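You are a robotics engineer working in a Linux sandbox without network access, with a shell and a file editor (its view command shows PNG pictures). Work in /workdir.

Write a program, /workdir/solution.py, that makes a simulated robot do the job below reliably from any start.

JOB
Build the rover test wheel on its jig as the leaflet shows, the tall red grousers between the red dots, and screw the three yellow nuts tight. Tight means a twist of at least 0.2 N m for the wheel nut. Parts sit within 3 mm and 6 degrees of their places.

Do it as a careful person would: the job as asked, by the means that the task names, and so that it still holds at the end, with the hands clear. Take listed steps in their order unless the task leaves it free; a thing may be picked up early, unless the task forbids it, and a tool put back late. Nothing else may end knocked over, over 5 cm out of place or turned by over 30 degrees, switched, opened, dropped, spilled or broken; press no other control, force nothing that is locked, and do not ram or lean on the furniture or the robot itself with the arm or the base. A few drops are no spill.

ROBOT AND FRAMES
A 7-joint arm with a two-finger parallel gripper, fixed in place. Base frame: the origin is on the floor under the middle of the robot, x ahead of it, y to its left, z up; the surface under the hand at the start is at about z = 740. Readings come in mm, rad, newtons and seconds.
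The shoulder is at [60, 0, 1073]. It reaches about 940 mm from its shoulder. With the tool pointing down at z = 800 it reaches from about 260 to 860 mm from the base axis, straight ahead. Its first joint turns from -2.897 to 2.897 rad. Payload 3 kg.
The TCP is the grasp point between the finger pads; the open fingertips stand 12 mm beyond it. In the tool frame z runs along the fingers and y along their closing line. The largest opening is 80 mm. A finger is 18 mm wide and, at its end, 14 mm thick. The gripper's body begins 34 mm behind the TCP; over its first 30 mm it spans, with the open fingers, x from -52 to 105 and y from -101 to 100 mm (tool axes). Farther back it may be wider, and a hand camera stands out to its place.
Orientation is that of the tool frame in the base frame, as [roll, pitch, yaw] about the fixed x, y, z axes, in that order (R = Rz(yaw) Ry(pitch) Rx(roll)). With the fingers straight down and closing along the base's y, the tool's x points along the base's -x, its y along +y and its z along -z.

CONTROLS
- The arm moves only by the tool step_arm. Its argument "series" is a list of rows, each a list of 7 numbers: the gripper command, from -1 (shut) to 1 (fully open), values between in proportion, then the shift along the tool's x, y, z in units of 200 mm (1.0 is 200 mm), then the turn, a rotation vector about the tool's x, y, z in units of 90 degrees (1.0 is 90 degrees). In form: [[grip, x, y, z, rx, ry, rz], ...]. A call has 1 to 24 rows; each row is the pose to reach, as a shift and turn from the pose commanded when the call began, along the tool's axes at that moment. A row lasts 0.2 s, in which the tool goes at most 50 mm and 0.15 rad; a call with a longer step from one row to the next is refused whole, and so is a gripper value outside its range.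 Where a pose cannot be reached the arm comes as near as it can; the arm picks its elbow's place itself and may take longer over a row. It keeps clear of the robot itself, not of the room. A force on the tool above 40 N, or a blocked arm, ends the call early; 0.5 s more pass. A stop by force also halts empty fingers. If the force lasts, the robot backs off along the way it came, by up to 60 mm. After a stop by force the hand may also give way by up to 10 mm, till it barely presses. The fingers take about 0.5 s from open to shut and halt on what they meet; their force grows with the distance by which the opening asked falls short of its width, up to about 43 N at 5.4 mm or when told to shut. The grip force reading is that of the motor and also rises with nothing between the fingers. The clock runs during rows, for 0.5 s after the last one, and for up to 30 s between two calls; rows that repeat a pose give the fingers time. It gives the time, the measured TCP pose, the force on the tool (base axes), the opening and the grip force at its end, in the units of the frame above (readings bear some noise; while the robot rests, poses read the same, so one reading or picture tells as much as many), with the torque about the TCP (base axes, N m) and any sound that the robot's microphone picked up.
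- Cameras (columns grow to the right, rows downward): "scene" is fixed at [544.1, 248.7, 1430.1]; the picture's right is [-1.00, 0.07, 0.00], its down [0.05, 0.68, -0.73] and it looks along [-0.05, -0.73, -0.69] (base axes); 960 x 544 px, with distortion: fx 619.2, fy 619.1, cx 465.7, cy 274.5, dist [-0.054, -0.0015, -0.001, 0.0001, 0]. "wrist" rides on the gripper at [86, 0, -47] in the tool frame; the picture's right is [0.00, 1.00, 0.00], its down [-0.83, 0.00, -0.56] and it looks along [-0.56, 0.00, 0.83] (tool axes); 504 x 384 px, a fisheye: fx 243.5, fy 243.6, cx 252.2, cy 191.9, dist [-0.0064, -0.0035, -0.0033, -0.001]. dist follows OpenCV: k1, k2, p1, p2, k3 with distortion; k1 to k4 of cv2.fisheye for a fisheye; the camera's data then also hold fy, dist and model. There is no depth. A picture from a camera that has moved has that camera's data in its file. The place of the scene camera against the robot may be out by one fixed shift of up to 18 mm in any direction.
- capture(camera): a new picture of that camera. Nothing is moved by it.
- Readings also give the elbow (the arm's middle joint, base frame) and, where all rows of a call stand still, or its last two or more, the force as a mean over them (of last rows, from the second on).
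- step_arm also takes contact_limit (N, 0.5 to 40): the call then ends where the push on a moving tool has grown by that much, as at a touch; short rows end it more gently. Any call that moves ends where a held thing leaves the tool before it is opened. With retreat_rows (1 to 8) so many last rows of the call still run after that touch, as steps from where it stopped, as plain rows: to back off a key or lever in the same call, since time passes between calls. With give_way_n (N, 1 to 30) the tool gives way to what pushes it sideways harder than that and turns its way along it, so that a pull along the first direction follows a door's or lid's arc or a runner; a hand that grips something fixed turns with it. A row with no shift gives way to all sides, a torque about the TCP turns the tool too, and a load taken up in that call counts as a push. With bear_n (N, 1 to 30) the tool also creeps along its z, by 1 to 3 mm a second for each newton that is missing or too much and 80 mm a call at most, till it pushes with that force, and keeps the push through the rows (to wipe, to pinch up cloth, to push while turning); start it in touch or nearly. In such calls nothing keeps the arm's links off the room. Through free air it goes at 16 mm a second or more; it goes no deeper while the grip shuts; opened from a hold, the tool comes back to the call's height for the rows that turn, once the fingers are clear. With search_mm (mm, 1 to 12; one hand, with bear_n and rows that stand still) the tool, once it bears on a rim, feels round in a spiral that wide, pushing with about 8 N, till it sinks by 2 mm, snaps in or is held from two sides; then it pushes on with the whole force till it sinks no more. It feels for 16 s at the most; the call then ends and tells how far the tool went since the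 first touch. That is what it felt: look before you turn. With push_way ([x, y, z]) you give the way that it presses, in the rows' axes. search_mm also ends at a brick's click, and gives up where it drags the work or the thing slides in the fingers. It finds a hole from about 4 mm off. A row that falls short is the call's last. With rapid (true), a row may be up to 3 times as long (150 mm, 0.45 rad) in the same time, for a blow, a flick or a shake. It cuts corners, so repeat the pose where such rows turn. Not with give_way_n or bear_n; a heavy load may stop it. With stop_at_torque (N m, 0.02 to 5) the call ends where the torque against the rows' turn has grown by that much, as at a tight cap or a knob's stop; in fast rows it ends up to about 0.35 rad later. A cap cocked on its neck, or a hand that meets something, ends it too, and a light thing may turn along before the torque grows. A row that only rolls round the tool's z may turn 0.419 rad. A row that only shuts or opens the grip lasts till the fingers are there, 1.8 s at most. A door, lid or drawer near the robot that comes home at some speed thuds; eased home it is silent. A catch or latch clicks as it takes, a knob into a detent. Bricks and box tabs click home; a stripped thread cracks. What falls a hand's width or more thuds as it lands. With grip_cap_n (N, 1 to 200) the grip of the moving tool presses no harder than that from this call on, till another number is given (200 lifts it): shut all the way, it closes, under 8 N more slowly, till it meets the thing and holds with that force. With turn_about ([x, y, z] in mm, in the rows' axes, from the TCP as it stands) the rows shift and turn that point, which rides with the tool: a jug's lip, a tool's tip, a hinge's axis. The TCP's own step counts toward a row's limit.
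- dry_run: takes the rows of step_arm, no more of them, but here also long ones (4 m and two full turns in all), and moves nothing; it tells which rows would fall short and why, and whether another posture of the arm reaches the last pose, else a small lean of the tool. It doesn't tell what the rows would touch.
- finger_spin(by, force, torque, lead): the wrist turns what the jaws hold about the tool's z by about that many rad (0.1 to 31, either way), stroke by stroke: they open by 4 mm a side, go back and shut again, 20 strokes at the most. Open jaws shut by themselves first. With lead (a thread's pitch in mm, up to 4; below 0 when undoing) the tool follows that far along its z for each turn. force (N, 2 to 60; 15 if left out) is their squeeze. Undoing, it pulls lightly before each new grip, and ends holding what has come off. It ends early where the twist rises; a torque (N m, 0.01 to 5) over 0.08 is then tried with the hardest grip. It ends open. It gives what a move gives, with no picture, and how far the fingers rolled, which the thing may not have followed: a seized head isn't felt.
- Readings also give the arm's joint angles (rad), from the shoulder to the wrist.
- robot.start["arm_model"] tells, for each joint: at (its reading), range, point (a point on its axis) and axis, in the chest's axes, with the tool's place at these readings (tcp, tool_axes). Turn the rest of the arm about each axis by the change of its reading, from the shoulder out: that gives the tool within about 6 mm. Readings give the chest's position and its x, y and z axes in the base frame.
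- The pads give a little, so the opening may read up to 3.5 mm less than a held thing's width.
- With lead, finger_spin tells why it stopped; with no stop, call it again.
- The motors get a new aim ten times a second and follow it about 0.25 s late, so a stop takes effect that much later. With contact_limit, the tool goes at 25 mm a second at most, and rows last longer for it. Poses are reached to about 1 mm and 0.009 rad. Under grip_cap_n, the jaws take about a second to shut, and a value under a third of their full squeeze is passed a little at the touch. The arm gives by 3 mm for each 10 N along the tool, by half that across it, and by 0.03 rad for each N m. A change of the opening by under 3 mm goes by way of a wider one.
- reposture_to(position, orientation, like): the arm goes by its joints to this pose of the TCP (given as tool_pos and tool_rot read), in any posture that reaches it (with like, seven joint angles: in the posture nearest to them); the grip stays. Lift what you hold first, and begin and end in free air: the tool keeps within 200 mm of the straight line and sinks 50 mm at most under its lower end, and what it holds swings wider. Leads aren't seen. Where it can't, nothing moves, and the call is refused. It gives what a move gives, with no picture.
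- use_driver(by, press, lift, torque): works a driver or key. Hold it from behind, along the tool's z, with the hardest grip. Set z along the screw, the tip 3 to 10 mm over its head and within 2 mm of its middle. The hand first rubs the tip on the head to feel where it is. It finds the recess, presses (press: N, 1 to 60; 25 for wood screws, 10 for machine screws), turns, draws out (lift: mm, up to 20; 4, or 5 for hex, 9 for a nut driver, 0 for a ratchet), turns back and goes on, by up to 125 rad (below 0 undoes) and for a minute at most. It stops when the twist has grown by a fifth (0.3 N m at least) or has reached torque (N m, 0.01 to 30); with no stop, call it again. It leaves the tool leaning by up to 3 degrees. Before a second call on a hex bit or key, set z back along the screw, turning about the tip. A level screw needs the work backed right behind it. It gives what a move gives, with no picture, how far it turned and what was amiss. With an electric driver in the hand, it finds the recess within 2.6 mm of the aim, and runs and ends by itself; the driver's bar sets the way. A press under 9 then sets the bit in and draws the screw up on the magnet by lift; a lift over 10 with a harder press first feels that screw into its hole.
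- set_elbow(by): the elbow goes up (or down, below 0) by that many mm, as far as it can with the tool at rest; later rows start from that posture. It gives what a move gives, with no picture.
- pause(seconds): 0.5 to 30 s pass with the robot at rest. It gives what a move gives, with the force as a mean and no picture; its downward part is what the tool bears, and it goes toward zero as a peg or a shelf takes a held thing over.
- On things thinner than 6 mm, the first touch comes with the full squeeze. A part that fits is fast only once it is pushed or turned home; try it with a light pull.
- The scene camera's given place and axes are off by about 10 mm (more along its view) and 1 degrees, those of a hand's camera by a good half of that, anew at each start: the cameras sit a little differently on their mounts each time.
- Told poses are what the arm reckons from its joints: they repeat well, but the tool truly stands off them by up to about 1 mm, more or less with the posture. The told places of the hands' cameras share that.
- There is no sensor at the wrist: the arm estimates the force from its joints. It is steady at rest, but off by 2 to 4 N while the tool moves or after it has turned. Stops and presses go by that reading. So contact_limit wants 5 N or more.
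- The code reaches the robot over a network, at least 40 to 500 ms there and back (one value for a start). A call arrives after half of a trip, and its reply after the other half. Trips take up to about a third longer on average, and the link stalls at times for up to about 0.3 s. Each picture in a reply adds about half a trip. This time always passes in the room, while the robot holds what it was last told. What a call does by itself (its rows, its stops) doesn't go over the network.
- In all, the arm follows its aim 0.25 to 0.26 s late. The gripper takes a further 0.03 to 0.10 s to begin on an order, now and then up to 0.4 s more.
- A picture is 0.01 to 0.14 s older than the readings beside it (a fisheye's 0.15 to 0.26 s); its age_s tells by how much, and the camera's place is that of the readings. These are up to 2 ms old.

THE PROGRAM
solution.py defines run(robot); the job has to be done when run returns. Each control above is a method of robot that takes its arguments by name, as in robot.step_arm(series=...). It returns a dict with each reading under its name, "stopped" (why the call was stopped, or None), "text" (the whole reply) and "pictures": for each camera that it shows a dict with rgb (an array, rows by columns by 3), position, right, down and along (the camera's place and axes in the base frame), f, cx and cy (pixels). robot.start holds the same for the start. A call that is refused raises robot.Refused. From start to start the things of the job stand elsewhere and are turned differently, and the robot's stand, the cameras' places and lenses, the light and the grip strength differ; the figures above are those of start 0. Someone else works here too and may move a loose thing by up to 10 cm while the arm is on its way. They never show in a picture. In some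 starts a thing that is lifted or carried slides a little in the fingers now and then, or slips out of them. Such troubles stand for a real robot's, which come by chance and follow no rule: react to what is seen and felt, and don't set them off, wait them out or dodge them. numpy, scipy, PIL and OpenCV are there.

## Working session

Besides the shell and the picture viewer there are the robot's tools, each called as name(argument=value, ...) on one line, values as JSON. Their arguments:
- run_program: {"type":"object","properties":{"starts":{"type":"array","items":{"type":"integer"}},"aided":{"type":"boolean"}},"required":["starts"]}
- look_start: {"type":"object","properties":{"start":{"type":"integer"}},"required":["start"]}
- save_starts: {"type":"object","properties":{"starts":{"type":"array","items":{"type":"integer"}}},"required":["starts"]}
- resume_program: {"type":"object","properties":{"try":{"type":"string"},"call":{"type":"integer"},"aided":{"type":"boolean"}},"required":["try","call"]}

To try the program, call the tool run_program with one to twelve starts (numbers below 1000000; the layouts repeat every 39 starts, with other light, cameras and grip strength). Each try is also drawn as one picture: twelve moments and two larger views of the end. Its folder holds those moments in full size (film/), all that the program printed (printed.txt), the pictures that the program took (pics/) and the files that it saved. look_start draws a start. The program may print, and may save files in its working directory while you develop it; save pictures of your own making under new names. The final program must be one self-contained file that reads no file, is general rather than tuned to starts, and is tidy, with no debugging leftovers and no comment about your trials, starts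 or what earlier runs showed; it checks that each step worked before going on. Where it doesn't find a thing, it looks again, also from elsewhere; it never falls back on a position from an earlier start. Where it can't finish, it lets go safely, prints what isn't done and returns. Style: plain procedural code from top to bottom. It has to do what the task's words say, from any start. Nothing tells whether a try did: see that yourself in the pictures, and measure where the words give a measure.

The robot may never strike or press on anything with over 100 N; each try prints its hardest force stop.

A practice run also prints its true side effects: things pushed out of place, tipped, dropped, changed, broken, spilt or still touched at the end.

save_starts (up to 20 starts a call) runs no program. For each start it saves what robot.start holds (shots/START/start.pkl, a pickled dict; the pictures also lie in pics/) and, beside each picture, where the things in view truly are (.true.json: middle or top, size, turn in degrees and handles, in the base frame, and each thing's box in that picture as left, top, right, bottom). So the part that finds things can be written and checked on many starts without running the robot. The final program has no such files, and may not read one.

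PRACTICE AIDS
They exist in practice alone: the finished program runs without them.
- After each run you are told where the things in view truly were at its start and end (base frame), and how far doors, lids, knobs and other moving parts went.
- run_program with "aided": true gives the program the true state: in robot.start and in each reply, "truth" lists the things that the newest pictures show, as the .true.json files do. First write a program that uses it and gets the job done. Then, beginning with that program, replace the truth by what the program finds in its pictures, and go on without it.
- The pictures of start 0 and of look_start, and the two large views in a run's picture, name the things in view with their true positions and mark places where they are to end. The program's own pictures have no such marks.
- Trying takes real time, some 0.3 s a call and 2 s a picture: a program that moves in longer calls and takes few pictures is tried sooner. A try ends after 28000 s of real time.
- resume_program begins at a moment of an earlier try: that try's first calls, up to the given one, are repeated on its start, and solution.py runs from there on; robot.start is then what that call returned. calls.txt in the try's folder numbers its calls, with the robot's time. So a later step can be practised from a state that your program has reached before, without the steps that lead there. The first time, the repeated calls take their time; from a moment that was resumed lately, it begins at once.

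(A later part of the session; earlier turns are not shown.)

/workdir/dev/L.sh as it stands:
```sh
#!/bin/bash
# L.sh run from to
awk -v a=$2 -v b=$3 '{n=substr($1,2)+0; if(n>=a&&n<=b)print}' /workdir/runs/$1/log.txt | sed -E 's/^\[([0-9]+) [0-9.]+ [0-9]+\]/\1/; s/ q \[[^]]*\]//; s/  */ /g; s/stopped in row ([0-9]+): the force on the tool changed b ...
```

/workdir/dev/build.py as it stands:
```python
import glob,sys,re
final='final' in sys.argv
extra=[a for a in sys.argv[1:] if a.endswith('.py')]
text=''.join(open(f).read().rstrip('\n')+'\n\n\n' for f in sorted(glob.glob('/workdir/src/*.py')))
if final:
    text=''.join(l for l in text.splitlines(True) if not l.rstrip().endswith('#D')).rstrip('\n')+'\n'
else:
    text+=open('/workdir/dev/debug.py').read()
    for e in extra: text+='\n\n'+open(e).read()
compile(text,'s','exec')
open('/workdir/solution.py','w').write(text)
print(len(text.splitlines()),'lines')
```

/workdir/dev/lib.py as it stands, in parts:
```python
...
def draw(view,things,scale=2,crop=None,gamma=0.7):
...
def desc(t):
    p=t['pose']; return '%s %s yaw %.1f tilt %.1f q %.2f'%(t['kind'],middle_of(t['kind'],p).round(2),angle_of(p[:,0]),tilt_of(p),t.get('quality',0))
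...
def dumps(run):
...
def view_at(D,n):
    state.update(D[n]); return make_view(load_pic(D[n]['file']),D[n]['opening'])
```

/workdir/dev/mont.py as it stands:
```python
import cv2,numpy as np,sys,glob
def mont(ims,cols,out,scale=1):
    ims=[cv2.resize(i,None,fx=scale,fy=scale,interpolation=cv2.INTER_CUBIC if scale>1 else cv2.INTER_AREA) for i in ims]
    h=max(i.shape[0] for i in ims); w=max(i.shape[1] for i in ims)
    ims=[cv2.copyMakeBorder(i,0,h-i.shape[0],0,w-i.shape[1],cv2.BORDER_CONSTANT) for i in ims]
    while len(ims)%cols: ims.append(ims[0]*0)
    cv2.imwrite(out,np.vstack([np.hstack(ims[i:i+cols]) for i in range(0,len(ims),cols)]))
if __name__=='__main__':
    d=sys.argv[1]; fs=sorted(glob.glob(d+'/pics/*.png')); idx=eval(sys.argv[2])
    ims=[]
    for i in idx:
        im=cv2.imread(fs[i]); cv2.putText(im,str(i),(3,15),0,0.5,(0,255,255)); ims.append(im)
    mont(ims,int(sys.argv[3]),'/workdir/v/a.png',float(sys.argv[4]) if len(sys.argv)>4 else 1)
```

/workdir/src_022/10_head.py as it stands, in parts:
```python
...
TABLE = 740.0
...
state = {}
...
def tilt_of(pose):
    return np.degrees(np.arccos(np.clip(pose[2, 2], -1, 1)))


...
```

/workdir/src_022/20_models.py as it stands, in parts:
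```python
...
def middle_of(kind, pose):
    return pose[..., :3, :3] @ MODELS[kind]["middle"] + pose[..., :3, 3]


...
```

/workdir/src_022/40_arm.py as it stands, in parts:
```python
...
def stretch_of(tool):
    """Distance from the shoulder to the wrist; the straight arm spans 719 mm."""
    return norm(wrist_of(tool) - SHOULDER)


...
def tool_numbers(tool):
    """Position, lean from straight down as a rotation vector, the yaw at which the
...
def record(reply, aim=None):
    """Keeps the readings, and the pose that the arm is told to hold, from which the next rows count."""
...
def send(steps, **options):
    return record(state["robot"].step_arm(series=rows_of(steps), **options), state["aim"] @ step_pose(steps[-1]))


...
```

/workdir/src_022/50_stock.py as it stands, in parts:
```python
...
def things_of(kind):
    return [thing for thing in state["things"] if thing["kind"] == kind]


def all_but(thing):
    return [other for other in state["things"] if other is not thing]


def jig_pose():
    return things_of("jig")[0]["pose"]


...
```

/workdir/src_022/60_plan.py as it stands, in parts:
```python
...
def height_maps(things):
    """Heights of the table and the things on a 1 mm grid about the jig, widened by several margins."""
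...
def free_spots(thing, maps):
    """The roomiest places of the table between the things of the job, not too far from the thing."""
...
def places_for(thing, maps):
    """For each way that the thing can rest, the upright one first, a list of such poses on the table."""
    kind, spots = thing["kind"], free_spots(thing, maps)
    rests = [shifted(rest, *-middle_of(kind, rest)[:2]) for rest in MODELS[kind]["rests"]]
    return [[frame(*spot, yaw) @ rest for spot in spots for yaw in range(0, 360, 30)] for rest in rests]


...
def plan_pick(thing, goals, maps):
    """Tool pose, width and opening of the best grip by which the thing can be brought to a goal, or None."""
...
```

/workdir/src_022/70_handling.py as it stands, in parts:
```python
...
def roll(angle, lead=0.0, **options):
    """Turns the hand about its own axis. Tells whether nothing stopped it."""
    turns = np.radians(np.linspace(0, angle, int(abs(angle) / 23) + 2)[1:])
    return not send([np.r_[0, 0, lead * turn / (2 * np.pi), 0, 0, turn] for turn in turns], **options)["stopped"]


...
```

```bash
cd /workdir && grep -E "^(start|pause|shut|roll|held|open|spin) " runs/023_start4/printed.txt | cut -c1-200
```

```text
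start [668.7, 115.4, 860.5] [-3.12  0.01 -0.91] T [0.19, -0.32, -0.03] F [-1.3, -0.9, 0.6] op 38.7 0.1 q7 -1.861 None None None None
pause [668.7, 115.4, 860.5] [-3.12  0.01 -0.91] T [0.18, -0.3, 0.0] F [-1.2, -1.0, -0.3] op 38.7 0.0 q7 -1.861 None None None None
shut [668.7, 115.4, 860.5] [-3.12  0.01 -0.91] T [0.07, -0.03, -0.04] F [1.3, -0.1, 0.0] op 24.8 25.1 q7 -1.861 None None None None
roll [668.6, 115.5, 860.5] [-3.13  0.01 -0.97] T [0.06, -0.34, -0.07] F [-1.9, -0.4, 0.7] op 24.8 24.8 q7 -1.803 None None None None
roll [668.7, 115.5, 860.5] [-3.12  0.01 -1.04] T [-0.1, -0.22, -0.13] F [0.5, 0.6, -0.2] op 24.8 25.1 q7 -1.733 None None None None
roll [668.7, 115.7, 860.6] [-3.13  0.02 -1.11] T [-0.09, 0.01, -0.05] F [-0.3, 0.7, -0.3] op 24.8 25.0 q7 -1.674 None None None None
roll [669.0, 115.1, 860.5] [-3.13  0.02 -1.19] T [-0.03, -0.19, -0.05] F [-1.5, 0.1, 0.1] op 24.5 24.8 q7 -1.609 None None None None
roll [669.0, 114.9, 860.3] [-3.13  0.02 -1.26] T [-0.21, -0.09, 0.05] F [-0.1, 1.6, 1.6] op 24.3 24.7 q7 -1.545 None None None None
roll [669.0, 115.0, 860.3] [-3.13  0.02 -1.32] T [-0.08, -0.34, 0.1] F [-1.6, 2.4, 2.2] op 24.3 24.8 q7 -1.487 None None None None
roll [669.0, 114.9, 860.3] [-3.13  0.02 -1.39] T [0.15, -0.09, 0.25] F [-1.7, -1.2, 3.2] op 24.4 25.1 q7 -1.426 None None None None
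roll [669.1, 115.6, 860.5] [-3.13  0.02 -1.46] T [0.24, 0.26, 0.15] F [-0.1, -0.2, 1.0] op 24.8 25.4 q7 -1.358 None None None None
held [669.1, 115.6, 860.5] [-3.13  0.02 -1.46] T [0.02, -0.01, 0.04] F [-1.2, 2.7, 0.4] op 24.8 24.7 q7 -1.356 None None None None
open [669.1, 115.6, 860.5] [-3.13  0.01 -1.47] T [0.05, 0.1, -0.03] F [-0.3, 1.1, -0.1] op 37.7 0.0 q7 -1.347 None None None None
shut [669.1, 115.6, 860.5] [-3.14  0.02 -1.47] T [0.12, 0.44, 0.04] F [0.7, 0.0, 3.0] op 24.8 24.7 q7 -1.349 None None None None
roll [669.1, 115.5, 860.5] [-3.13  0.02 -1.53] T [-0.07, -0.03, 0.1] F [-0.1, 3.0, 0.7] op 24.8 25.1 q7 -1.297 None None None None
roll [669.2, 115.6, 860.5] [-3.14  0.02 -1.6 ] T [0.26, 0.07, 0.25] F [0.5, -0.9, -0.9] op 24.8 25.3 q7 -1.234 None None None None
roll [669.2, 115.7, 860.5] [-3.14  0.02 -1.68] T [0.26, 0.08, 0.07] F [-0.7, 0.0, -1.2] op 24.6 25.6 q7 -1.164 None None None None
roll [669.2, 115.5, 860.4] [-3.14  0.02 -1.75] T [0.29, 0.32, 0.07] F [1.0, -0.1, -1.3] op 24.4 24.7 q7 -1.101 None None None None
roll [669.3, 115.7, 860.4] [ 3.14  0.02 -1.81] T [0.07, -0.16, 0.23] F [-3.2, 0.2, 0.8] op 24.3 24.9 q7 -1.042 None None None None
roll [669.2, 115.4, 860.4] [ 3.14  0.02 -1.88] T [0.23, 0.11, 0.31] F [-0.1, -1.2, 0.2] op 24.3 25.2 q7 -0.983 None None None None
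roll [669.2, 115.5, 860.4] [ 3.14  0.02 -1.95] T [0.23, -0.02, 0.34] F [-2.1, -0.1, 3.1] op 24.5 25.3 q7 -0.916 None None None None
roll [669.3, 115.6, 860.3] [ 3.14  0.02 -2.02] T [0.02, -0.03, 0.42] F [-1.1, 1.3, 1.3] op 24.8 25.1 q7 -0.852 None None None None
held [669.3, 115.6, 860.3] [ 3.14  0.02 -2.02] T [-0.18, -0.14, 0.37] F [-0.9, 2.7, 1.1] op 24.8 25.0 q7 -0.848 None None None None
open [669.3, 115.6, 860.3] [ 3.14  0.02 -2.02] T [-0.04, -0.23, 0.18] F [-1.9, 2.6, -0.3] op 38.7 0.1 q7 -0.848 None None None None
spin 0.22 [669.3, 115.5, 860.1] [ 3.13  0.02 -2.37] T [-0.09, -0.28, -0.1] F [-1.5, 0.4, 0.2] op 39.3 0.0 q7 -0.539 the twist at the wrist rose to the torque asked for None 0.314 2
spin 0.26 [669.1, 115.3, 860.0] [ 3.14  0.02 -2.39] T [-0.08, -0.14, -0.22] F [-1.2, 0.2, 0.3] op 38.3 0.1 q7 -0.511 the twist at the wrist rose to the torque asked for None 0.035 2
spin 0.30 [668.9, 115.3, 860.4] [3.13 0.   2.9 ] T [0.01, 0.25, 0.22] F [0.3, -1.3, 1.5] op 38.4 0.1 q7 0.391 None None 3.002 6
spin 0.35 [668.9, 116.1, 860.7] [ 3.14 -0.02  2.  ] T [-0.03, 0.15, 0.35] F [-0.9, -1.1, 1.7] op 38.8 0.0 q7 1.18 None None 3.002 4
```

```bash
cd /workdir && cat > dev/x_torque.py <<'EOF'
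def run(robot):
    state.update(robot=robot, grip=38.0, mount=np.zeros(6), things=[], held=None, lost=None)
    record(robot.start)
    def yaw():
        r = robot.capture(camera='wrist')
        t = [t for t in r['truth'] if 'nut' in t['name'] and norm(np.subtract(t['centre'], state['tool'][:3, 3])) < 30]
        return [(x['yaw'], x['centre'][2]) for x in t], t
    print(yaw())
    roll(tool_numbers(state['aim'])[7] - 60)
    def stroke(cap, angle, per):
        state['grip'] = 0
        send(np.zeros((1, 6)), grip_cap_n=cap)
        turns = np.radians(np.arange(per, angle + 0.1, per))
        a = send([np.r_[0, 0, 0, 0, 0, t] for t in turns])
        state['grip'] = 34
        b = send(np.zeros((1, 6)))
        roll(-angle)
        print('cap', cap, 'angle', angle, 'per', per, 'grasp', a['grasp_force'], 'op', a['opening'], 'Tz', a['torque'][2], b['torque'][2], 'd %.2f' % (a['torque'][2] - b['torque'][2]),
              'dyaw %.3f' % (a['tool_rot'][2] - b['tool_rot'][2]), a.get('heard'), yaw()[0])
    for k in range(6):
        stroke(6, 100, 10)
    for cap in (9, 12, 15, 18, 21, 200):
        for k in range(3):
            stroke(cap, 45, 3)
    for per in (1.875, 9, 22.5):
        for k in range(3):
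            stroke(200, 45, per)
    for k in range(3):
        stroke(200, 115, 23)
EOF
python3 dev/build.py dev/x_torque.py
```

```text
1516 lines
```

resume_program(try="022_start4", call=503, aided=true)

```text
start 4: the program ran to its end; ended at 1290 s after 182 calls; force stops 0; side effects: none; picture: runs/024_start4/film.png
truly, at the start (base frame, mm): hub flange middle [782.0, 136.0, 752.0], turned -71.0 degrees; slotted rim middle [458.0, 164.0, 765.0], turned -96.0 degrees; tall grouser middle [511.0, -93.0, 768.0], turned 0.0 degrees; low grouser middle [506.0, -41.0, 768.0], turned 0.0 degrees; low grouser middle [506.0, -145.0, 768.0], turned 0.0 degrees; tall grouser middle [579.0, -145.0, 768.0], turned 0.0 degrees; low grouser middle [573.0, -41.0, 768.0], turned 0.0 degrees; low grouser middle [573.0, -93.0, 768.0], turned 0.0 degrees; tall grouser middle [645.0, -40.0, 768.0], turned 0.0 degrees; low grouser middle [640.0, -92.0, 768.0], turned 0.0 degrees; low grouser middle [640.0, -144.0, 768.0], turned 0.0 degrees; keeper disc middle [628.0, 322.0, 748.0], turned 82.0 degrees; wheel nut middle [435.0, -39.0, 759.0], turned 90.0 degrees; wheel nut middle [454.0, -83.0, 759.0], turned 129.0 degrees; wheel nut middle [436.0, -149.0, 759.0], turned 90.0 degrees; parts board middle [540.0, -93.0, 748.0], turned -90.0 degrees
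truly, at the end (base frame, mm): slotted rim middle [637.0, 115.0, 803.0], turned -89.0 degrees; tall grouser middle [704.0, 117.0, 805.0], turned 1.0 degrees; low grouser middle [649.0, 55.0, 805.0], turned -79.0 degrees; low grouser middle [580.0, 93.0, 805.0], turned -160.0 degrees; tall grouser middle [605.0, 56.0, 805.0], turned -119.0 degrees; low grouser middle [685.0, 77.0, 805.0], turned -39.0 degrees; low grouser middle [579.0, 135.0, 805.0], turned 161.0 degrees; low grouser middle [647.0, 177.0, 805.0], turned 82.0 degrees; low grouser middle [684.0, 157.0, 805.0], turned 41.0 degrees; keeper disc middle [638.0, 115.0, 836.0], turned 30.0 degrees; wheel nut middle [669.0, 115.0, 845.0], turned 87.0 degrees; wheel nut middle [454.0, -83.0, 759.0], turned 129.0 degrees; wheel nut middle [436.0, -149.0, 759.0], turned 90.0 degrees; parts board middle [540.0, -93.0, 748.0], turned -90.0 degrees; wheel leaflet middle [945.0, 99.0, 873.0], turned -90.0 degrees; sample tin middle [640.0, -255.0, 757.0], turned -94.0 degrees
, 845.0)]
cap 12 angle 45 per 3 grasp 11.2 op 24.8 Tz 0.05 0.05 d 0.00 dyaw 0.000 None [(114.0, 845.0)]
cap 12 angle 45 per 3 grasp 11.2 op 24.8 Tz -0.04 -0.03 d -0.01 dyaw 0.000 None [(113.0, 845.0)]
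cap 15 angle 45 per 3 grasp 13.8 op 24.9 Tz -0.15 -0.03 d -0.12 dyaw 0.009 None [(111.0, 845.0)]
cap 15 angle 45 per 3 grasp 14.4 op 24.9 Tz -0.07 -0.07 d 0.00 dyaw 0.000 None [(109.0, 845.0)]
cap 15 angle 45 per 3 grasp 14.4 op 25.0 Tz -0.14 -0.2 d 0.06 dyaw 0.000 None [(108.0, 845.0)]
cap 18 angle 45 per 3 grasp 15.3 op 25.0 Tz -0.06 -0.11 d 0.05 dyaw 0.000 None [(107.0, 845.0)]
cap 18 angle 45 per 3 grasp 15.7 op 25.0 Tz -0.1 -0.11 d 0.01 dyaw 0.000 None [(106.0, 845.0)]
cap 18 angle 45 per 3 grasp 16.2 op 25.0 Tz -0.04 -0.05 d 0.01 dyaw 0.000 None [(105.0, 845.0)]
cap 21 angle 45 per 3 grasp 20.7 op 24.8 Tz 0.25 0.12 d 0.13 dyaw 0.001 None [(98.0, 845.0)]
cap 21 angle 45 per 3 grasp 19.9 op 24.8 Tz 0.1 0.03 d 0.07 dyaw 0.001 None [(97.0, 845.0)]
cap 21 angle 45 per 3 grasp 19.1 op 24.8 Tz 0.04 -0.1 d 0.14 dyaw 0.005 None [(96.0, 845.0)]
cap 200 angle 45 per 3 grasp 25.1 op 24.4 Tz 0.16 -0.07 d 0.23 dyaw 0.013 None [(94.0, 845.0)]
cap 200 angle 45 per 3 grasp 25.2 op 24.4 Tz 0.41 0.15 d 0.26 dyaw 0.013 None [(93.0, 845.0)]
cap 200 angle 45 per 3 grasp 25.4 op 24.3 Tz 0.07 -0.13 d 0.20 dyaw 0.012 None [(92.0, 845.0)]
cap 200 angle 45 per 1.875 grasp 25.2 op 24.3 Tz 0.15 -0.09 d 0.24 dyaw 0.005 None [(91.0, 845.0)]
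cap 200 angle 45 per 1.875 grasp 25.3 op 24.3 Tz 0.2 0.01 d 0.19 dyaw 0.012 None [(90.0, 845.0)]
cap 200 angle 45 per 1.875 grasp 25.0 op 24.3 Tz 0.18 0.08 d 0.10 dyaw 0.011 None [(89.0, 845.0)]
cap 200 angle 45 per 9 grasp 24.7 op 24.3 Tz 0.06 -0.11 d 0.17 dyaw 0.000 None [(89.0, 845.0)]
cap 200 angle 45 per 9 grasp 25.0 op 24.3 Tz 0.05 -0.15 d 0.20 dyaw 0.003 None [(89.0, 845.0)]
cap 200 angle 45 per 9 grasp 25.4 op 24.3 Tz -0.1 -0.26 d 0.16 dyaw 0.000 None [(89.0, 845.0)]
cap 200 angle 45 per 22.5 grasp 25.1 op 24.4 Tz 0.03 0.04 d -0.01 dyaw 0.000 None [(89.0, 845.0)]
cap 200 angle 45 per 22.5 grasp 25.2 op 24.4 Tz -0.17 -0.26 d 0.09 dyaw 0.000 None [(89.0, 845.0)]
cap 200 angle 45 per 22.5 grasp 25.0 op 24.4 Tz 0.04 -0.01 d 0.05 dyaw 0.000 None [(89.0, 845.0)]
cap 200 angle 115 per 23 grasp 24.7 op 24.8 Tz 0.15 0.0 d 0.15 dyaw -0.002 None [(88.0, 845.0)]
cap 200 angle 115 per 23 grasp 24.9 op 24.8 Tz 0.21 0.09 d 0.12 dyaw 0.008 None [(87.0, 845.0)]
cap 200 angle 115 per 23 grasp 24.6 op 24.8 Tz 0.24 0.09 d 0.15 dyaw 0.000 None [(87.0, 845.0)]
```

```bash
cd /workdir && head -14 runs/024_start4/printed.txt | cut -c1-420; cat > dev/t23.py <<'EOF'
import glob,pickle,re,numpy as np
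for d in sorted(glob.glob('/workdir/runs/0[12]*_start*')):
    try: f=open(d+'/views.pkl','rb')
    except: continue
    last=None; nuts={}
    try:
        while True:
            s=pickle.load(f)
            for t in s.get('truth') or []:
                if 'nut' in t['name'] and 843<t['centre'][2]<847: nuts[(round(t['centre'][0]/8),round(t['centre'][1]/8))]=t
            last=s
    except Exception as e: pass
    if not nuts: continue
    jig=[t for t in last['things'] if t['kind']=='jig'][0]['pose']
    jy=np.degrees(np.arctan2(jig[1,0],jig[0,0]))
    g=max(float(x) for x in re.findall(r' op 2[45]\.\d ([\d.]+)',open(d+'/log.txt').read()))
    print(d[-12:], 'grip',g,'jig %.0f'%jy, [(round((np.degrees(np.arctan2(t['centre'][1]-jig[1,3],t['centre'][0]-jig[0,3]))-jy)%360/120)%3, round((t['yaw']-jy)%360)) for t in nuts.values()])
EOF
python3 dev/t23.py
```

```text
([(-126.0, 846.0)], [{'name': 'wheel nut', 'centre': [669.0, 115.0, 846.0], 'size': [26.0, 26.0, 26.0], 'yaw': -126.0, 'tilt': 0, 'foot_top_z': [833.0, 859.0]}])
cap 6 angle 100 per 10 grasp 4.7 op 25.4 Tz 0.26 0.24 d 0.02 dyaw -0.004 None [(136.0, 846.0)]
cap 6 angle 100 per 10 grasp 5.9 op 24.8 Tz 0.18 0.14 d 0.04 dyaw 0.004 None [(35.0, 846.0)]
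cap 6 angle 100 per 10 grasp 4.6 op 24.8 Tz -0.07 0.02 d -0.09 dyaw -0.005 None [(-56.0, 845.0)]
cap 6 angle 100 per 10 grasp 5.4 op 24.8 Tz 0.05 0.07 d -0.02 dyaw -0.003 None [(-147.0, 845.0)]
cap 6 angle 100 per 10 grasp 6.9 op 25.2 Tz 0.0 0.01 d -0.01 dyaw -0.001 None [(130.0, 845.0)]
cap 6 angle 100 per 10 grasp 5.0 op 24.8 Tz -0.12 -0.08 d -0.04 dyaw 0.000 None [(123.0, 845.0)]
cap 9 angle 45 per 3 grasp 7.6 op 24.8 Tz 0.02 0.03 d -0.01 dyaw 0.000 None [(122.0, 845.0)]
cap 9 angle 45 per 3 grasp 7.8 op 24.8 Tz -0.08 -0.12 d 0.04 dyaw 0.000 None [(121.0, 845.0)]
cap 9 angle 45 per 3 grasp 7.6 op 24.8 Tz 0.01 -0.02 d 0.03 dyaw 0.000 None [(121.0, 845.0)]
cap 12 angle 45 per 3 grasp 11.5 op 24.8 Tz -0.04 0.0 d -0.04 dyaw 0.000 None [(114.0, 845.0)]
cap 12 angle 45 per 3 grasp 11.2 op 24.8 Tz 0.05 0.05 d 0.00 dyaw 0.000 None [(114.0, 845.0)]
cap 12 angle 45 per 3 grasp 11.2 op 24.8 Tz -0.04 -0.03 d -0.01 dyaw 0.000 None [(113.0, 845.0)]
cap 15 angle 45 per 3 grasp 13.8 op 24.9 Tz -0.15 -0.03 d -0.12 dyaw 0.009 None [(111.0, 845.0)]
s/018_start0 grip 43.8 jig -45 [(0, 307), (2, 254)]
s/018_start2 grip 42.8 jig 45 [(0, 203), (1, 8), (2, 305)]
/022_start11 grip 38.6 jig 0 [(0, 241), (1, 275), (2, 222)]
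s/022_start3 grip 32.8 jig 90 [(0, 277), (1, 234), (2, 298)]
s/022_start4 grip 26.1 jig 0 [(0, 93), (2, 183)]
s/022_start6 grip 26.9 jig -0 [(0, 203), (2, 159)]
s/022_start7 grip 34.8 jig 0 [(0, 172), (1, 218), (2, 352)]
s/022_start9 grip 45.6 jig 45 [(0, 280), (1, 198), (2, 352)]
```

```bash
cd /workdir && python3 dev/S.py 022_start6 0 480; echo; python3 dev/S.py 022_start7; echo; python3 dev/S.py 022_start11; echo; python3 dev/S.py 022_start3; cat dev/t22.py dev/lib.py
```

```text
40 rim[470 41 765] t0 P 0 [17 30 0 -46 332] SLIP49 LOST leads0.87 close[469 39 766] t0 p0 q0.85
69 rim[469 39 766] t0 P 0 [17 30 0 133 331] hold 0.20 *0.79[0 0 5 -0] 0.79 ok
88 tall[649 -108 768] t0 P 1 [3 16 0 -36 521] PRACTICE LOST T:tall[695 -11 762] t0 leads0.51 close[696 -12 763] t0 p0 q0.54
119 tall[696 -12 763] t0 P 11 [38 50 -15 48 559] FORCE135 ok
173 low[577 -108 768] t0 P 5 [26 38 0 54 446] PRACTICE LOST T:low [581 -87 768] t0 leads0.54 close[581 -87 769] t0 p0 q0.51
204 low[581 -87 769] t0 P 5 [26 38 0 63 448] PRACTICE LOST T:low [509 -46 744] t90 leads0.70 close[510 -47 744] t90 p8 q0.64
235 low[510 -47 744] t90 P- P- P 7 [26 38 0 -7 397] 
249 low[488 5 744] t90 P- P- P 7 [26 38 0 -20 376] T:low [488 5 744] t90
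263 low[488 5 744] t90 P- P- P 7 [26 38 0 -20 376] 
277 low[488 5 744] t90 P- P- P 7 [26 38 0 -20 376] 
291 low[488 5 744] t90 P- P- P 7 [26 38 0 -20 376] FORCE299
305 low[488 5 744] t90 P- P- P 7 [26 38 0 -20 376] FORCE312 FORCE317
319 low[488 5 744] t90 P- P- P 7 [26 38 0 -20 376] FORCE326
333 low[488 5 744] t90 P- P- P 7 [26 38 0 -20 376] FORCE340 SLIP342 LOST T:low [529 3 744] t90 leads0.65 close[530 3 744] t90 p9 q0.65
362 low[530 3 744] t90 P- P- P 9 [26 38 0 -46 398] 
379 low[518 155 744] t90 P- P 19 [26 38 -25 -140 406] T:low [518 156 744] t90 hold *0.34[-1 0 -0 2] 0.34 0.42
394 low[518 155 763] t0 P 0 [3 16 0 -66 414] T:low [518 157 762] t0
472 low[645 -211 768] t0 P 5 [26 38 0 -118 539] 
plain 7

40 rim[480 345 765] t0 P -0 [17 30 0 -107 505] T:slot[433 269 765] t0 conf0.43/0.03 LOST leads0.72 close[433 268 765] t0 p-0 q0.70
67 rim[433 268 765] t0 P -0 [17 30 0 -35 388] sank ok
89 tall[712 52 768] t0 P 0 [3 16 0 -64 576] PRACTICE LOST T:tall[764 197 743] t90 leads0.52 close[764 196 743] t92 p4 q0.49
122 tall[764 196 743] t92 P- P- P 8 [38 50 0 -32 673] SLIP134 LOST T:tall[564 451 743] t90 leads0.56 close[566 449 742] t91 p6 q0.49
156 tall[566 449 742] t91 P- P 17 [38 50 50 23 651]
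173 tall[571 25 768] t0 P 0 [3 16 0 -61 435] T:tall[548 421 762] t0 ok
192 tall[547 424 762] t180 P -0 [3 16 0 -59 568] seat0.36/-0.7
229 low[640 65 768] t0 P 5 [26 38 0 29 502] PRACTICE LOST T:low [652 116 762] t0 leads0.49 close[652 115 762] t0 p-0 q0.50
260 low[652 115 762] t0 P 7 [26 38 0 65 521] 
267 low[649 110 762] t1 P 8 [26 38 -10 78 537] hold *0.25[0 0 0 0] 0.28 0.36 BLOCKED hold *0.25[0 0 -0 -0] 0.26 0.33 BLOCKED hold *0.28[0 -0 -0 1] 0.29 0.34 BLOCKED hold *0.30[1 -0 -0 0] 0.29 0.34 BLOCKED PRACTICE LOST T:low [424 323 744] t90 leads0.58 close[424 322 743] t90 p7 q0.57
328 low[424 322 743] t90 P- P 17 [26 38 45 3 514]
345 low[575 77 767] t0 P 5 [26 38 0 25 439] T:low [431 331 762] t180 ok
477 nut[506 93 758] t0 P -0 [25 38 0 0 379] PRACTICE LOST T:whee[596 115 753] t180 leads0.51 close[596 114 752] t180 p0 q0.54
508 nut[596 114 752] t180 P- P- P- P 17 [25 38 -35 41 466] conf0.41/0.36
523 nut[457 244 752] t90 P 12 [25 38 -25 22 363] T:whee[458 252 752] t90 ok
575 nut[478 32 759] t0 P -0 [25 38 0 -7 345] hold 0.55 *0.67[-1 -0 3 2] 0.67 sank ok
627 nut[485 -14 759] t0 P -0 [25 38 -0 -31 351] sank ok
plain 8

0 - leads0.02 leads0.59 close[502 -184 758] t6 p5 q0.46
89 tall[729 -113 767] t0 P 0 [3 16 0 -47 600] PRACTICE LOST T:tall[618 -36 762] t0 leads0.43 close[618 -36 762] t1 p-1 q0.48
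121 tall[618 -36 762] t1 P 3 [3 16 -15 65 495] seat0.30/-0.9
176 low[591 -91 767] t0 P 5 [26 38 0 39 457] PRACTICE LOST T:low [620 -43 762] t0 leads0.41 close[620 -43 762] t0 p-0 q0.48
226 low[657 -102 767] t0 P 1 [3 16 0 -45 534] PRACTICE LOST T:low [506 67 753] t90 leads0.35 close[507 68 757] t91 p-89 q0.34 close[581 40 761] t96 p-83 q0.14
267 low[507 68 757] t91 P 14 [3 16 -40 -114 327] conf0.21/0.22 LOST leads0.27 close[504 64 753] t90 p-89 q0.33
289 low[504 64 753] t90 P 15 [3 16 25 72 331] conf0.35/0.24 LOST leads0.32 close[507 68 762] t89 p-80 q0.35
314 low[507 68 762] t89 P- P- P- P 7 [45 58 -10 -3 356] conf0.20/0.20 LOST leads0.32 close[504 64 753] t90 p-89 q0.31
336 low[504 64 753] t90 P 14 [3 16 25 72 331] conf0.17/0.17 LOST leads0.31 close[504 63 756] t91 p-30 q0.32
361 low[504 63 756] t91 P- P- P 10 [45 58 0 -6 372] conf0.34/0.25 LOST T:low [534 71 744] t90 leads0.57 close[534 71 743] t90 p9 q0.53
389 low[534 71 743] t90 P- P 19 [26 38 50 59 362]
406 low[517 215 762] t0 P -0 [3 16 0 106 417] T:low [517 215 762] t0 sank ok
482 low[706 -215 767] t0 P 5 [26 38 0 -128 598] conf0.42/0.37
497 low[517 215 762] t0 P 5 [26 38 0 -103 425] T:low [519 215 762] t0 ok
535 nut[521 -75 753] t0 P -0 [25 38 0 126 392] conf0.32/0.33 conf0.31/0.24 hold 0.13 *0.60[1 -0 -4 1] 0.70 ok
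586 nut[517 -145 753] t0 P -0 [25 38 0 -0 404] conf0.35/0.35 conf0.24/0.18 LOST leads0.58 close[516 -145 758] t6 p5 q0.51
611 nut[516 -145 758] t6 P 0 [25 38 5 -92 423] conf0.39/0.35 sank ok
663 nut[502 -184 758] t6 P 0 [25 38 -0 -54 404] conf0.34/0.35 conf0.38/0.40 hold 0.48 *0.59[0 0 -1 -5] 0.60 ok
plain 9

22 flange[-3 481 752] t0 P 2 [28 40 0 -32 410] SLIP31 LOST T:hub [-2 479 752] t0 leads0.85 close[-2 479 751] t0 p0 q0.88
69 rim[-208 539 766] t0 P -0 [17 30 0 35 571] T:slot[-203 462 765] t0 conf0.48/0.04 LOST leads0.84 close[-203 462 765] t0 p-0 q0.81
115 tall[142 733 768] t0 P -0 [3 16 0 -47 658] PRACTICE LOST T:tall[29 722 762] t0 leads0.42 close[29 721 762] t0 p0 q0.46
167 tall[180 594 768] t0 P 0 [3 16 0 -42 529] seat0.56/1.4
203 low[134 661 768] t0 P 6 [26 38 -0 -138 582] PRACTICE LOST T:low [69 788 744] t90 leads0.62 close[70 787 744] t92 p10 q0.62
235 low[70 787 744] t92 P- P- P 8 [26 38 0 -41 694] conf0.37/0.39 hold *0.37[-1 -0 -1 1] 0.36 0.45
250 low[-195 547 744] t90 P- P 18 [26 38 -25 -78 460] T:low [-195 550 744] t90 FORCE257 hold *0.36[-1 -0 0 -0] 0.36 0.42
265 low[127 594 768] t0 P 5 [26 38 -0 42 516] T:low [-195 547 762] t0 SLIP274 PRACTICE LOST T:low [111 672 750] t90 leads0.52 close[111 672 749] t90 p9 q0.66
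296 low[111 672 749] t90 P- P- P- P- P- P- P -0 [3 16 0 -43 595] seat0.36/0.1
316 low[111 672 749] t90 P- P- P 13 [26 38 20 -71 648] !at grip [1 0 -2 0 -0 -0] hold 0.37 *0.45[0 -0 -3 1] 0.43
331 low[-45 457 744] t90 P- P 20 [26 38 -25 -26 334] T:low [-46 456 744] t90 FORCE338
345 low[-45 457 763] t180 P 0 [3 16 0 119 380] T:low [-45 457 762] t180 ok
420 low[244 716 768] t0 P 1 [3 16 0 -40 667] 
434 low[-45 457 763] t0 P 1 [3 16 0 58 387] T:low [-45 457 762] t0 SLIP443 LOST T:low [-23 502 753] t90 leads0.61 close[-23 502 753] t91 p-89 q0.65
463 low[-23 502 753] t91 P 18 [3 16 45 70 374] sank ok
505 nut[97 529 759] t0 P -0 [25 38 0 -134 453] PRACTICE LOST T:whee[150 565 757] t68 leads0.72 close[150 565 757] t70 p70 q0.64
plain 11
from lib import *
import lib
lib.note=lambda *a:None
calls=[0]
def cr(*a): calls[0]+=1; return True
lib.can_reach=cr
rng=np.random.default_rng(int(sys.argv[1]))
from collections import Counter
tot=Counter(); fails=[]
for n,things in list(pickle.load(open('layouts.pkl','rb')).items())[int(sys.argv[1])::2]:
    state.update(things=things,aim=view_pose(things[0]['pose'][:3,3],0,300),held=None); s=[]; t0=time.time()
    feet = np.vstack([apply(thing["pose"], MODELS[thing["kind"]]["hull"]) for thing in state["things"]])
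    state["ground"] = cv2.convexHull(feet[feet[:, 2] < TABLE + 10, :2].astype(np.float32))
    rec=[]
    for kind,cnt in COUNT.items():
        for i in range(cnt):
            loose=sorted([t for t in things_of(kind) if not t['placed']],key=lambda t:norm(t['pose'][:3,3]-jig_pose()[:3,3]))
            for t in loose:
                maps=height_maps(all_but(t))
                p=plan_pick(t,seats_for(kind),maps)
                if p: break
            else:
                s.append(kind.upper()+'-FAIL' if loose else 'none'); t.update(pose=seats_for(kind)[0],placed=True); continue
            tool,w,op=p; hold=inv(tool)@t['pose']
            c,seat=plan_put(kind,hold,op,seats_for(kind),maps)
            rise=rise_of(seat@inv(hold),op,maps)
            nb=tool_numbers(tool); lean=np.degrees(norm(nb[3:6])); tw=max(abs(nb[7]),abs(tool_numbers(seat@inv(hold))[7]))
            x=('L' if kind in LENGTH and w>5 else '')+(' n' if op<w+10 else '')+(' l%.0f'%lean if lean>21 else '')+(' r%.0f'%rise if rise>(30 if kind=='flange' or w>5 and kind in LENGTH else 0.5) else '')+(' tw%.0f'%tw if tw>155 else '')
            if x and x!='L': s.append(kind[:2]+':'+x.strip())
            if (kind in LENGTH or kind=='nut') and rng.random()<0.35:
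                a,b=middle_of(kind,t['pose']),middle_of(kind,seat)
                low=height_maps([o for o in things if o['kind'] in('board','clip')])[1]
                for _ in range(100):
                    P=a+(b-a)*rng.uniform(0,1)+rng.normal(0,30,3)
                    yaw=rng.uniform(0,360)
                    pitches=[68,] if kind=='nut' and rng.random()<.6 else [180] if kind=='nut' else [-90] if rng.random()<.3 else range(-40,25,2)
                    best=None
                    for pit in pitches:
                        r=frame(yaw=yaw)@frame(pitch=pit,roll=0 if kind=='nut' else 90); r=shifted(r,*(P-middle_of(kind,r)))
                        pts=apply(r,MODELS[kind]['skin'])
                        r=shifted(r,z=max(depth_in(low,pts),-gap_under(kind,r)))
                        h=apply(r,MODELS[kind]['body']).mean(0)[2]
                        if best is None or h<best[0]: best=h,r,pit
                    pts=apply(best[1],MODELS[kind]['skin'])
                    lf=things_of('leaflet')
                    if all(distance_to(MODELS[o['kind']]['solids'],apply(inv(o['pose']),pts)).min()>-.3 for o in all_but(t) if o['kind']!='clip') and all(apply(inv(o['pose']),pts)[:,0].max()<0 for o in lf): break
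                t['pose']=best[1]; t1=time.time(); calls[0]=0
                for k,goals in enumerate([seats_for(kind)]+places_for(t,maps)):
                    g=plan_pick(t,goals,maps)
                    if g: break
                else: k='X'; fails.append((n,kind,best[2],round(norm((middle_of(kind,t['pose'])-jig_pose()[:3,3])[:2])),round(norm((t['pose'][:3,3]-SHOULDER)[:2])),round(middle_of(kind,t['pose'])[2])))
                rec.append('%s%d:%s(%.0fs,%d)'%(kind[0],best[2],k,time.time()-t1,calls[0])); tot[kind[0],k]+=1
            t.update(pose=seat,placed=True); state['aim']=seat@inv(hold)
    print(n,'%.0fs'%(time.time()-t0),' | '.join(s),'  ##',*rec,flush=True)
print(tot); print(fails)
import glob,pickle,json,time,sys
for _f in sorted(glob.glob('/workdir/src/*.py')): exec(compile(open(_f).read(),_f,'exec'))
from mont import mont
np.set_printoptions(precision=2,suppress=True,linewidth=200)
state.update(camera_shift=np.zeros(3),mount=np.zeros(6))
def draw(view,things,scale=2,crop=None,gamma=0.7):
    im=(255*(view['image'][...,::-1]/255)**gamma).astype(np.uint8)
    im=cv2.resize(im,None,fx=scale,fy=scale,interpolation=cv2.INTER_CUBIC)
    for t in things:
        P,_=visible_edges(t['kind'],t['pose'],view['camera'][:3,3],[o for o in things if o is not t])
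        for u in project(view,apply(t['pose'],P)):
            cv2.circle(im,tuple(((u+.5)*scale-.5).round().astype(int).tolist()),1 if scale>=2 else 0,(0,255,0) if pixels_at(view['free'],u) else (255,0,255),-1)
    if crop:
        c=project(view,middle_of(things[0]['kind'],things[0]['pose']))*scale
        im=cv2.getRectSubPix(im,(crop,crop),(float(c[0]),float(c[1])))
    return im
def desc(t):
    p=t['pose']; return '%s %s yaw %.1f tilt %.1f q %.2f'%(t['kind'],middle_of(t['kind'],p).round(2),angle_of(p[:,0]),tilt_of(p),t.get('quality',0))
def load_pic(path):
    p=json.load(open(path[:-4]+'.json')); p={k:(np.array(v) if isinstance(v,list) else v) for k,v in p.items()}
    p['rgb']=cv2.imread(path)[...,::-1].copy(); return p
def pics(run,cam='wrist'): return [load_pic(f) for f in sorted(glob.glob(f'/workdir/runs/{run}/pics/*_{cam}.png'))]
def note(*a): print(*a)
def deg(step): return np.r_[step[:3], np.degrees(step[3:])].round(2)
def truth(n):
    return json.load(open(f'/workdir/shots/{n%39}/pics/000_scene.true.json'))['things']
def dumps(run):
    out={}
    with open(f'/workdir/runs/{run}/views.pkl','rb') as f:
        while True:
            try: d=pickle.load(f)
            except EOFError: break
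            out[d['n']]=d
    fs=[f for f in sorted(glob.glob(f'/workdir/runs/{run}/pics/*.png'),key=lambda f:int(f.split('/')[-1].split('_')[0])) if '/000_' not in f]
    for d,f in zip(out.values(),fs): d['file']=f
    return out
def view_at(D,n):
    state.update(D[n]); return make_view(load_pic(D[n]['file']),D[n]['opening'])
```

```bash
cd /workdir/dev && cat > t24.py <<'EOF'
from lib import *
import lib
calls=[]
def cr(*a): calls.append(a); return True
lib.can_reach=cr
D=dumps('022_start6')
n=max(k for k in D if k<=249); state.update(D[n]); state['held']=None
print([ (k,desc(D[k]['held']) if D[k]['held'] else None) for k in D if 235<k<270])
n=min(k for k in D if k>249); state.update(D[n])
for t in state['things']: 
    if t['kind']!='clip': print(desc(t),t['placed'])
t=[t for t in things_of('low') if tilt_of(t['pose'])>60][0]
maps=height_maps(all_but(t))
print(free_spots(t,maps))
ch=places_for(t,maps)
print(plan_pick(t,ch[0],maps), len(calls))
for a in calls: print([ (np.degrees(tool_numbers(p)[3:6]).round(), tool_numbers(p)[7].round(), stretch_of(p).round()) for p in a])
im=np.clip((maps[1]-TABLE)*2+ (maps[1]>TABLE+1)*60,0,255).astype(np.uint8)
im=cv2.cvtColor(im,cv2.COLOR_GRAY2BGR)
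cv2.polylines(im,[(state['ground'][:,0]-jig_pose()[:2,3]+600).astype(np.int32)],True,(0,255,0))
cv2.imwrite('/workdir/v/map.png',im[200:1000,200:1000])
EOF
python3 t24.py
```

```text
[(238, None), (241, None), (246, 'low [509.53 -46.7  744.48] yaw 127.6 tilt 90.5 q 0.00'), (252, None), (255, None), (260, 'low [488.25   4.55 744.65] yaw 120.8 tilt 90.0 q 0.00'), (266, None), (269, None)]
jig [637.66  64.96 793.25] yaw -0.1 tilt 0.1 q 0.00 True
leaflet [931.7   39.14 874.11] yaw 0.3 tilt 30.0 q 0.00 False
keeper [717.34 246.36 748.55] yaw -6.4 tilt 0.0 q 0.00 False
flange [637.67  64.96 782.  ] yaw 119.9 tilt 0.1 q 0.00 True
board [ 544.54 -160.29  742.46] yaw 0.5 tilt 0.0 q 0.00 False
tall [605.   123.33 805.74] yaw 119.1 tilt 0.1 q 0.00 True
tall [603.77   7.   805.66] yaw -120.8 tilt 0.1 q 0.00 True
low [ 577.19 -160.04  768.12] yaw 0.1 tilt 0.1 q 0.00 False
low [ 643.92 -159.49  768.09] yaw 1.0 tilt 0.0 q 0.00 False
low [ 644.67 -211.27  768.13] yaw 0.5 tilt 0.1 q 0.00 False
low [ 510.03 -108.19  767.55] yaw -0.6 tilt 0.1 q 0.00 False
low [ 510.9  -212.54  768.15] yaw 1.0 tilt 0.0 q 0.00 False
nut [ 439.08 -106.26  758.7 ] yaw -0.0 tilt 0.0 q 0.00 False
nut [ 439.69 -161.14  758.76] yaw -0.0 tilt 0.0 q 0.00 False
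nut [ 440.23 -216.25  758.86] yaw -0.0 tilt 0.0 q 0.00 False
rim [638.23  64.78 803.28] yaw -0.8 tilt 0.1 q 0.00 True
tall [704.87  64.93 805.85] yaw -0.3 tilt 0.1 q 0.00 True
low [487.72   4.96 744.23] yaw 120.0 tilt 90.0 q 0.00 False
[array([487.72,   4.96, 740.75]), array([517.72, -25.04, 740.75]), array([517.72,   4.96, 740.75])]
plan low [487.72   4.96 744.23] yaw 120.0 tilt 90.0 q 0.00 cost inf None
None 0
```

View /workdir/runs/022_start6/film.png

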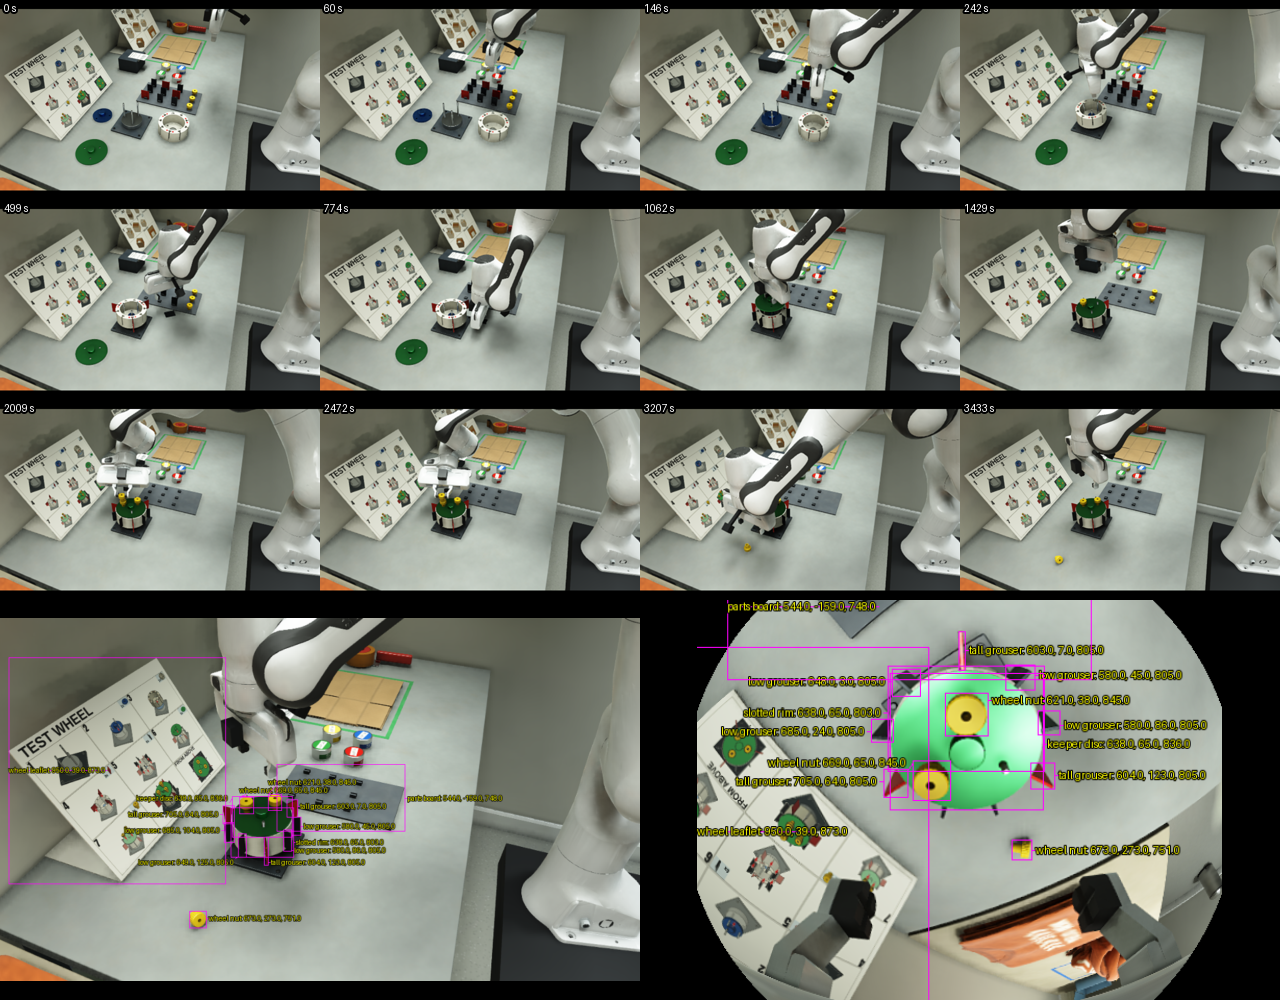

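```bash
cd /workdir/dev && ./L.sh 022_start11 238 292 200 | grep -v '^[0-9]* \. ' ; ./L.sh 022_start7 240 282 220 | grep -v '^[0-9]* \. '; cat mont.py; cat > t25.py <<'EOF'
from lib import *
ims=[]
for run,ns,P,nn in (('022_start11',range(243,272),[506,67,753],270),('022_start7',range(243,280),[652,116,762],263)):
    D=dumps(run); print([n for n in D if n in ns])
    t=min([t for t in D[nn]['things'] if t['kind']=='low'],key=lambda t:norm(middle_of('low',t['pose'])-P))
    for n in [n for n in D if n in ns][:10]:
        v=view_at(D,n); ims.append(draw(v,[t],2,crop=280))
while len(ims)%5: ims.append(ims[-1]*0)
cv2.imwrite('/workdir/v/a.png',np.vstack([np.hstack(ims[i:i+5]) for i in range(0,len(ims),5)]))
EOF
python3 t25.py
```

```text
238 LOST low [548.01 32.43 866.31] yaw 139.6 tilt 0.6 q 0.00
243 TRUE low grouser [506.0 67.0 753.0] yaw 53.0 tilt 90 in tool [-48.4 31.1 163.6]
249 leads ['low [505.01 63.95 752.64] yaw 51.0 tilt 89.0 q 0.35' 'low [503.42 62.19 756.32] yaw 50.1 tilt 90.0 q 0.34' 'low [506.03 64.64 743.38] yaw 50.3 tilt 90.0 q 0.33']
258 close low [507.35 67.72 757.14] yaw -89.4 tilt 90.9 q 0.34 pitch -89
267 close low [580.52 40.06 761.29] yaw 129.5 tilt 96.5 q 0.14 pitch -83
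267 found low [507.35 67.72 757.14] yaw -89.4 tilt 90.9 q 0.34
267 ===== ['low [507.35 67.72 757.14] yaw -89.4 tilt 90.9 q 0.00']
267 plan low [507.35 67.72 757.14] yaw -89.4 tilt 90.9 q 0.00 cost 14.4 [ 3. 16. -40. -114. 327.]
270 confirm low [505.82 66.4 757.14] yaw -98.3 tilt 90.9 q 0.21 [0.22] [-0.02 -1.48 -0.02 0.14]
270 LOST low [507.35 67.72 757.14] yaw -89.4 tilt 90.9 q 0.00
280 leads ['low [504.04 61.66 756.34] yaw 49.3 tilt 90.0 q 0.27' 'low [504.64 62.91 750.45] yaw 50.0 tilt 90.0 q 0.24' 'low [504.27 64.15 746.63] yaw 51.1 tilt 90.0 q 0.23']
289 close low [504.44 63.78 752.53] yaw 56.9 tilt 89.9 q 0.33 pitch -89
289 found low [504.44 63.78 752.53] yaw 56.9 tilt 89.9 q 0.33
289 ===== ['low [504.44 63.78 752.53] yaw 56.9 tilt 89.9 q 0.00']
291 plan low [504.44 63.78 752.53] yaw 56.9 tilt 89.9 q 0.00 cost 14.6 [ 3. 16. 25. 72. 331.]
240 LOST low [652.85 114.05 877.89] yaw 34.7 tilt 0.3 q 0.00
245 TRUE low grouser [652.0 116.0 762.0] yaw 34.0 tilt 0 in tool [ -4.7 -1.7 154.7]
251 leads ['low [651.62 114.78 762.14] yaw 34.1 tilt 0.0 q 0.49' 'low [651.11 112.32 768.45] yaw 20.2 tilt 0.0 q 0.33' 'low [658.56 123.71 746.9 ] yaw 113.1 tilt 90.0 q 0.19']
260 close low [651.81 114.85 761.97] yaw 33.6 tilt 0.5 q 0.50 pitch -0
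260 found low [651.81 114.85 761.97] yaw 33.6 tilt 0.5 q 0.50
260 ===== ['low [651.81 114.85 761.97] yaw 33.6 tilt 0.5 q 0.00']
260 plan low [651.81 114.85 761.97] yaw 33.6 tilt 0.5 q 0.00 cost 6.9 [ 26. 38. 0. 65. 521.]
263 confirm low [652.06 114.42 761.98] yaw 36.9 tilt 0.5 q 0.49 [0.47] [-0.03 -1.24 0.03 3.35]
266 confirm low [648.66 110.5 761.92] yaw 43.8 tilt 0.6 q 0.45 [0.38 0.45] [-5.01 -2.6 -0.02 6.84]
267 ===== ['low [648.66 110.5 761.92] yaw 43.8 tilt 0.6 q 0.00']
267 plan low [648.66 110.5 761.92] yaw 43.8 tilt 0.6 q 0.00 cost 8.2 [ 26. 38. -10. 78. 537.]
270 confirm low [648.73 110.66 761.9 ] yaw 47.1 tilt 0.6 q 0.45 [0.44] [ 0.17 -0.68 -0.01 3.37]
273 confirm low [649.29 109.8 761.97] yaw 50.6 tilt 0.6 q 0.42 [0.31 0.44] [-0.24 -1.77 0.09 3.51]
274 at grip [ 0.25 -0.86 0.43 0.11 -0.42 0.13]
279 TRUE low grouser [651.0 154.0 866.0] yaw -98.0 tilt 1 in tool [ 0.5 0. 21. ]
279 hold *0.25 [0.1 0.3 0. 0.2] 0.28 [-0.1 0.3 0.2 -0.1] 0.36 [-1.2 -0.6 0.6 0.5]
279 rim 0.70 [ 0.12 -0.41 0.3 ]
280 over [ 0.32 -0.17 0.39 -0.44 0.01 0.05] rise 15.2
282 in [-0.02 2.29 45.46]
282 BLOCKED
import cv2,numpy as np,sys,glob
def mont(ims,cols,out,scale=1):
    ims=[cv2.resize(i,None,fx=scale,fy=scale,interpolation=cv2.INTER_CUBIC if scale>1 else cv2.INTER_AREA) for i in ims]
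    h=max(i.shape[0] for i in ims); w=max(i.shape[1] for i in ims)
    ims=[cv2.copyMakeBorder(i,0,h-i.shape[0],0,w-i.shape[1],cv2.BORDER_CONSTANT) for i in ims]
    while len(ims)%cols: ims.append(ims[0]*0)
    cv2.imwrite(out,np.vstack([np.hstack(ims[i:i+cols]) for i in range(0,len(ims),cols)]))
if __name__=='__main__':
    d=sys.argv[1]; fs=sorted(glob.glob(d+'/pics/*.png')); idx=eval(sys.argv[2])
    ims=[]
    for i in idx:
        im=cv2.imread(fs[i]); cv2.putText(im,str(i),(3,15),0,0.5,(0,255,255)); ims.append(im)
    mont(ims,int(sys.argv[3]),'/workdir/v/a.png',float(sys.argv[4]) if len(sys.argv)>4 else 1)
[243, 246, 249, 252, 255, 258, 261, 264, 267, 270]
[245, 248, 251, 254, 257, 260, 263, 266, 270, 273, 279]
```

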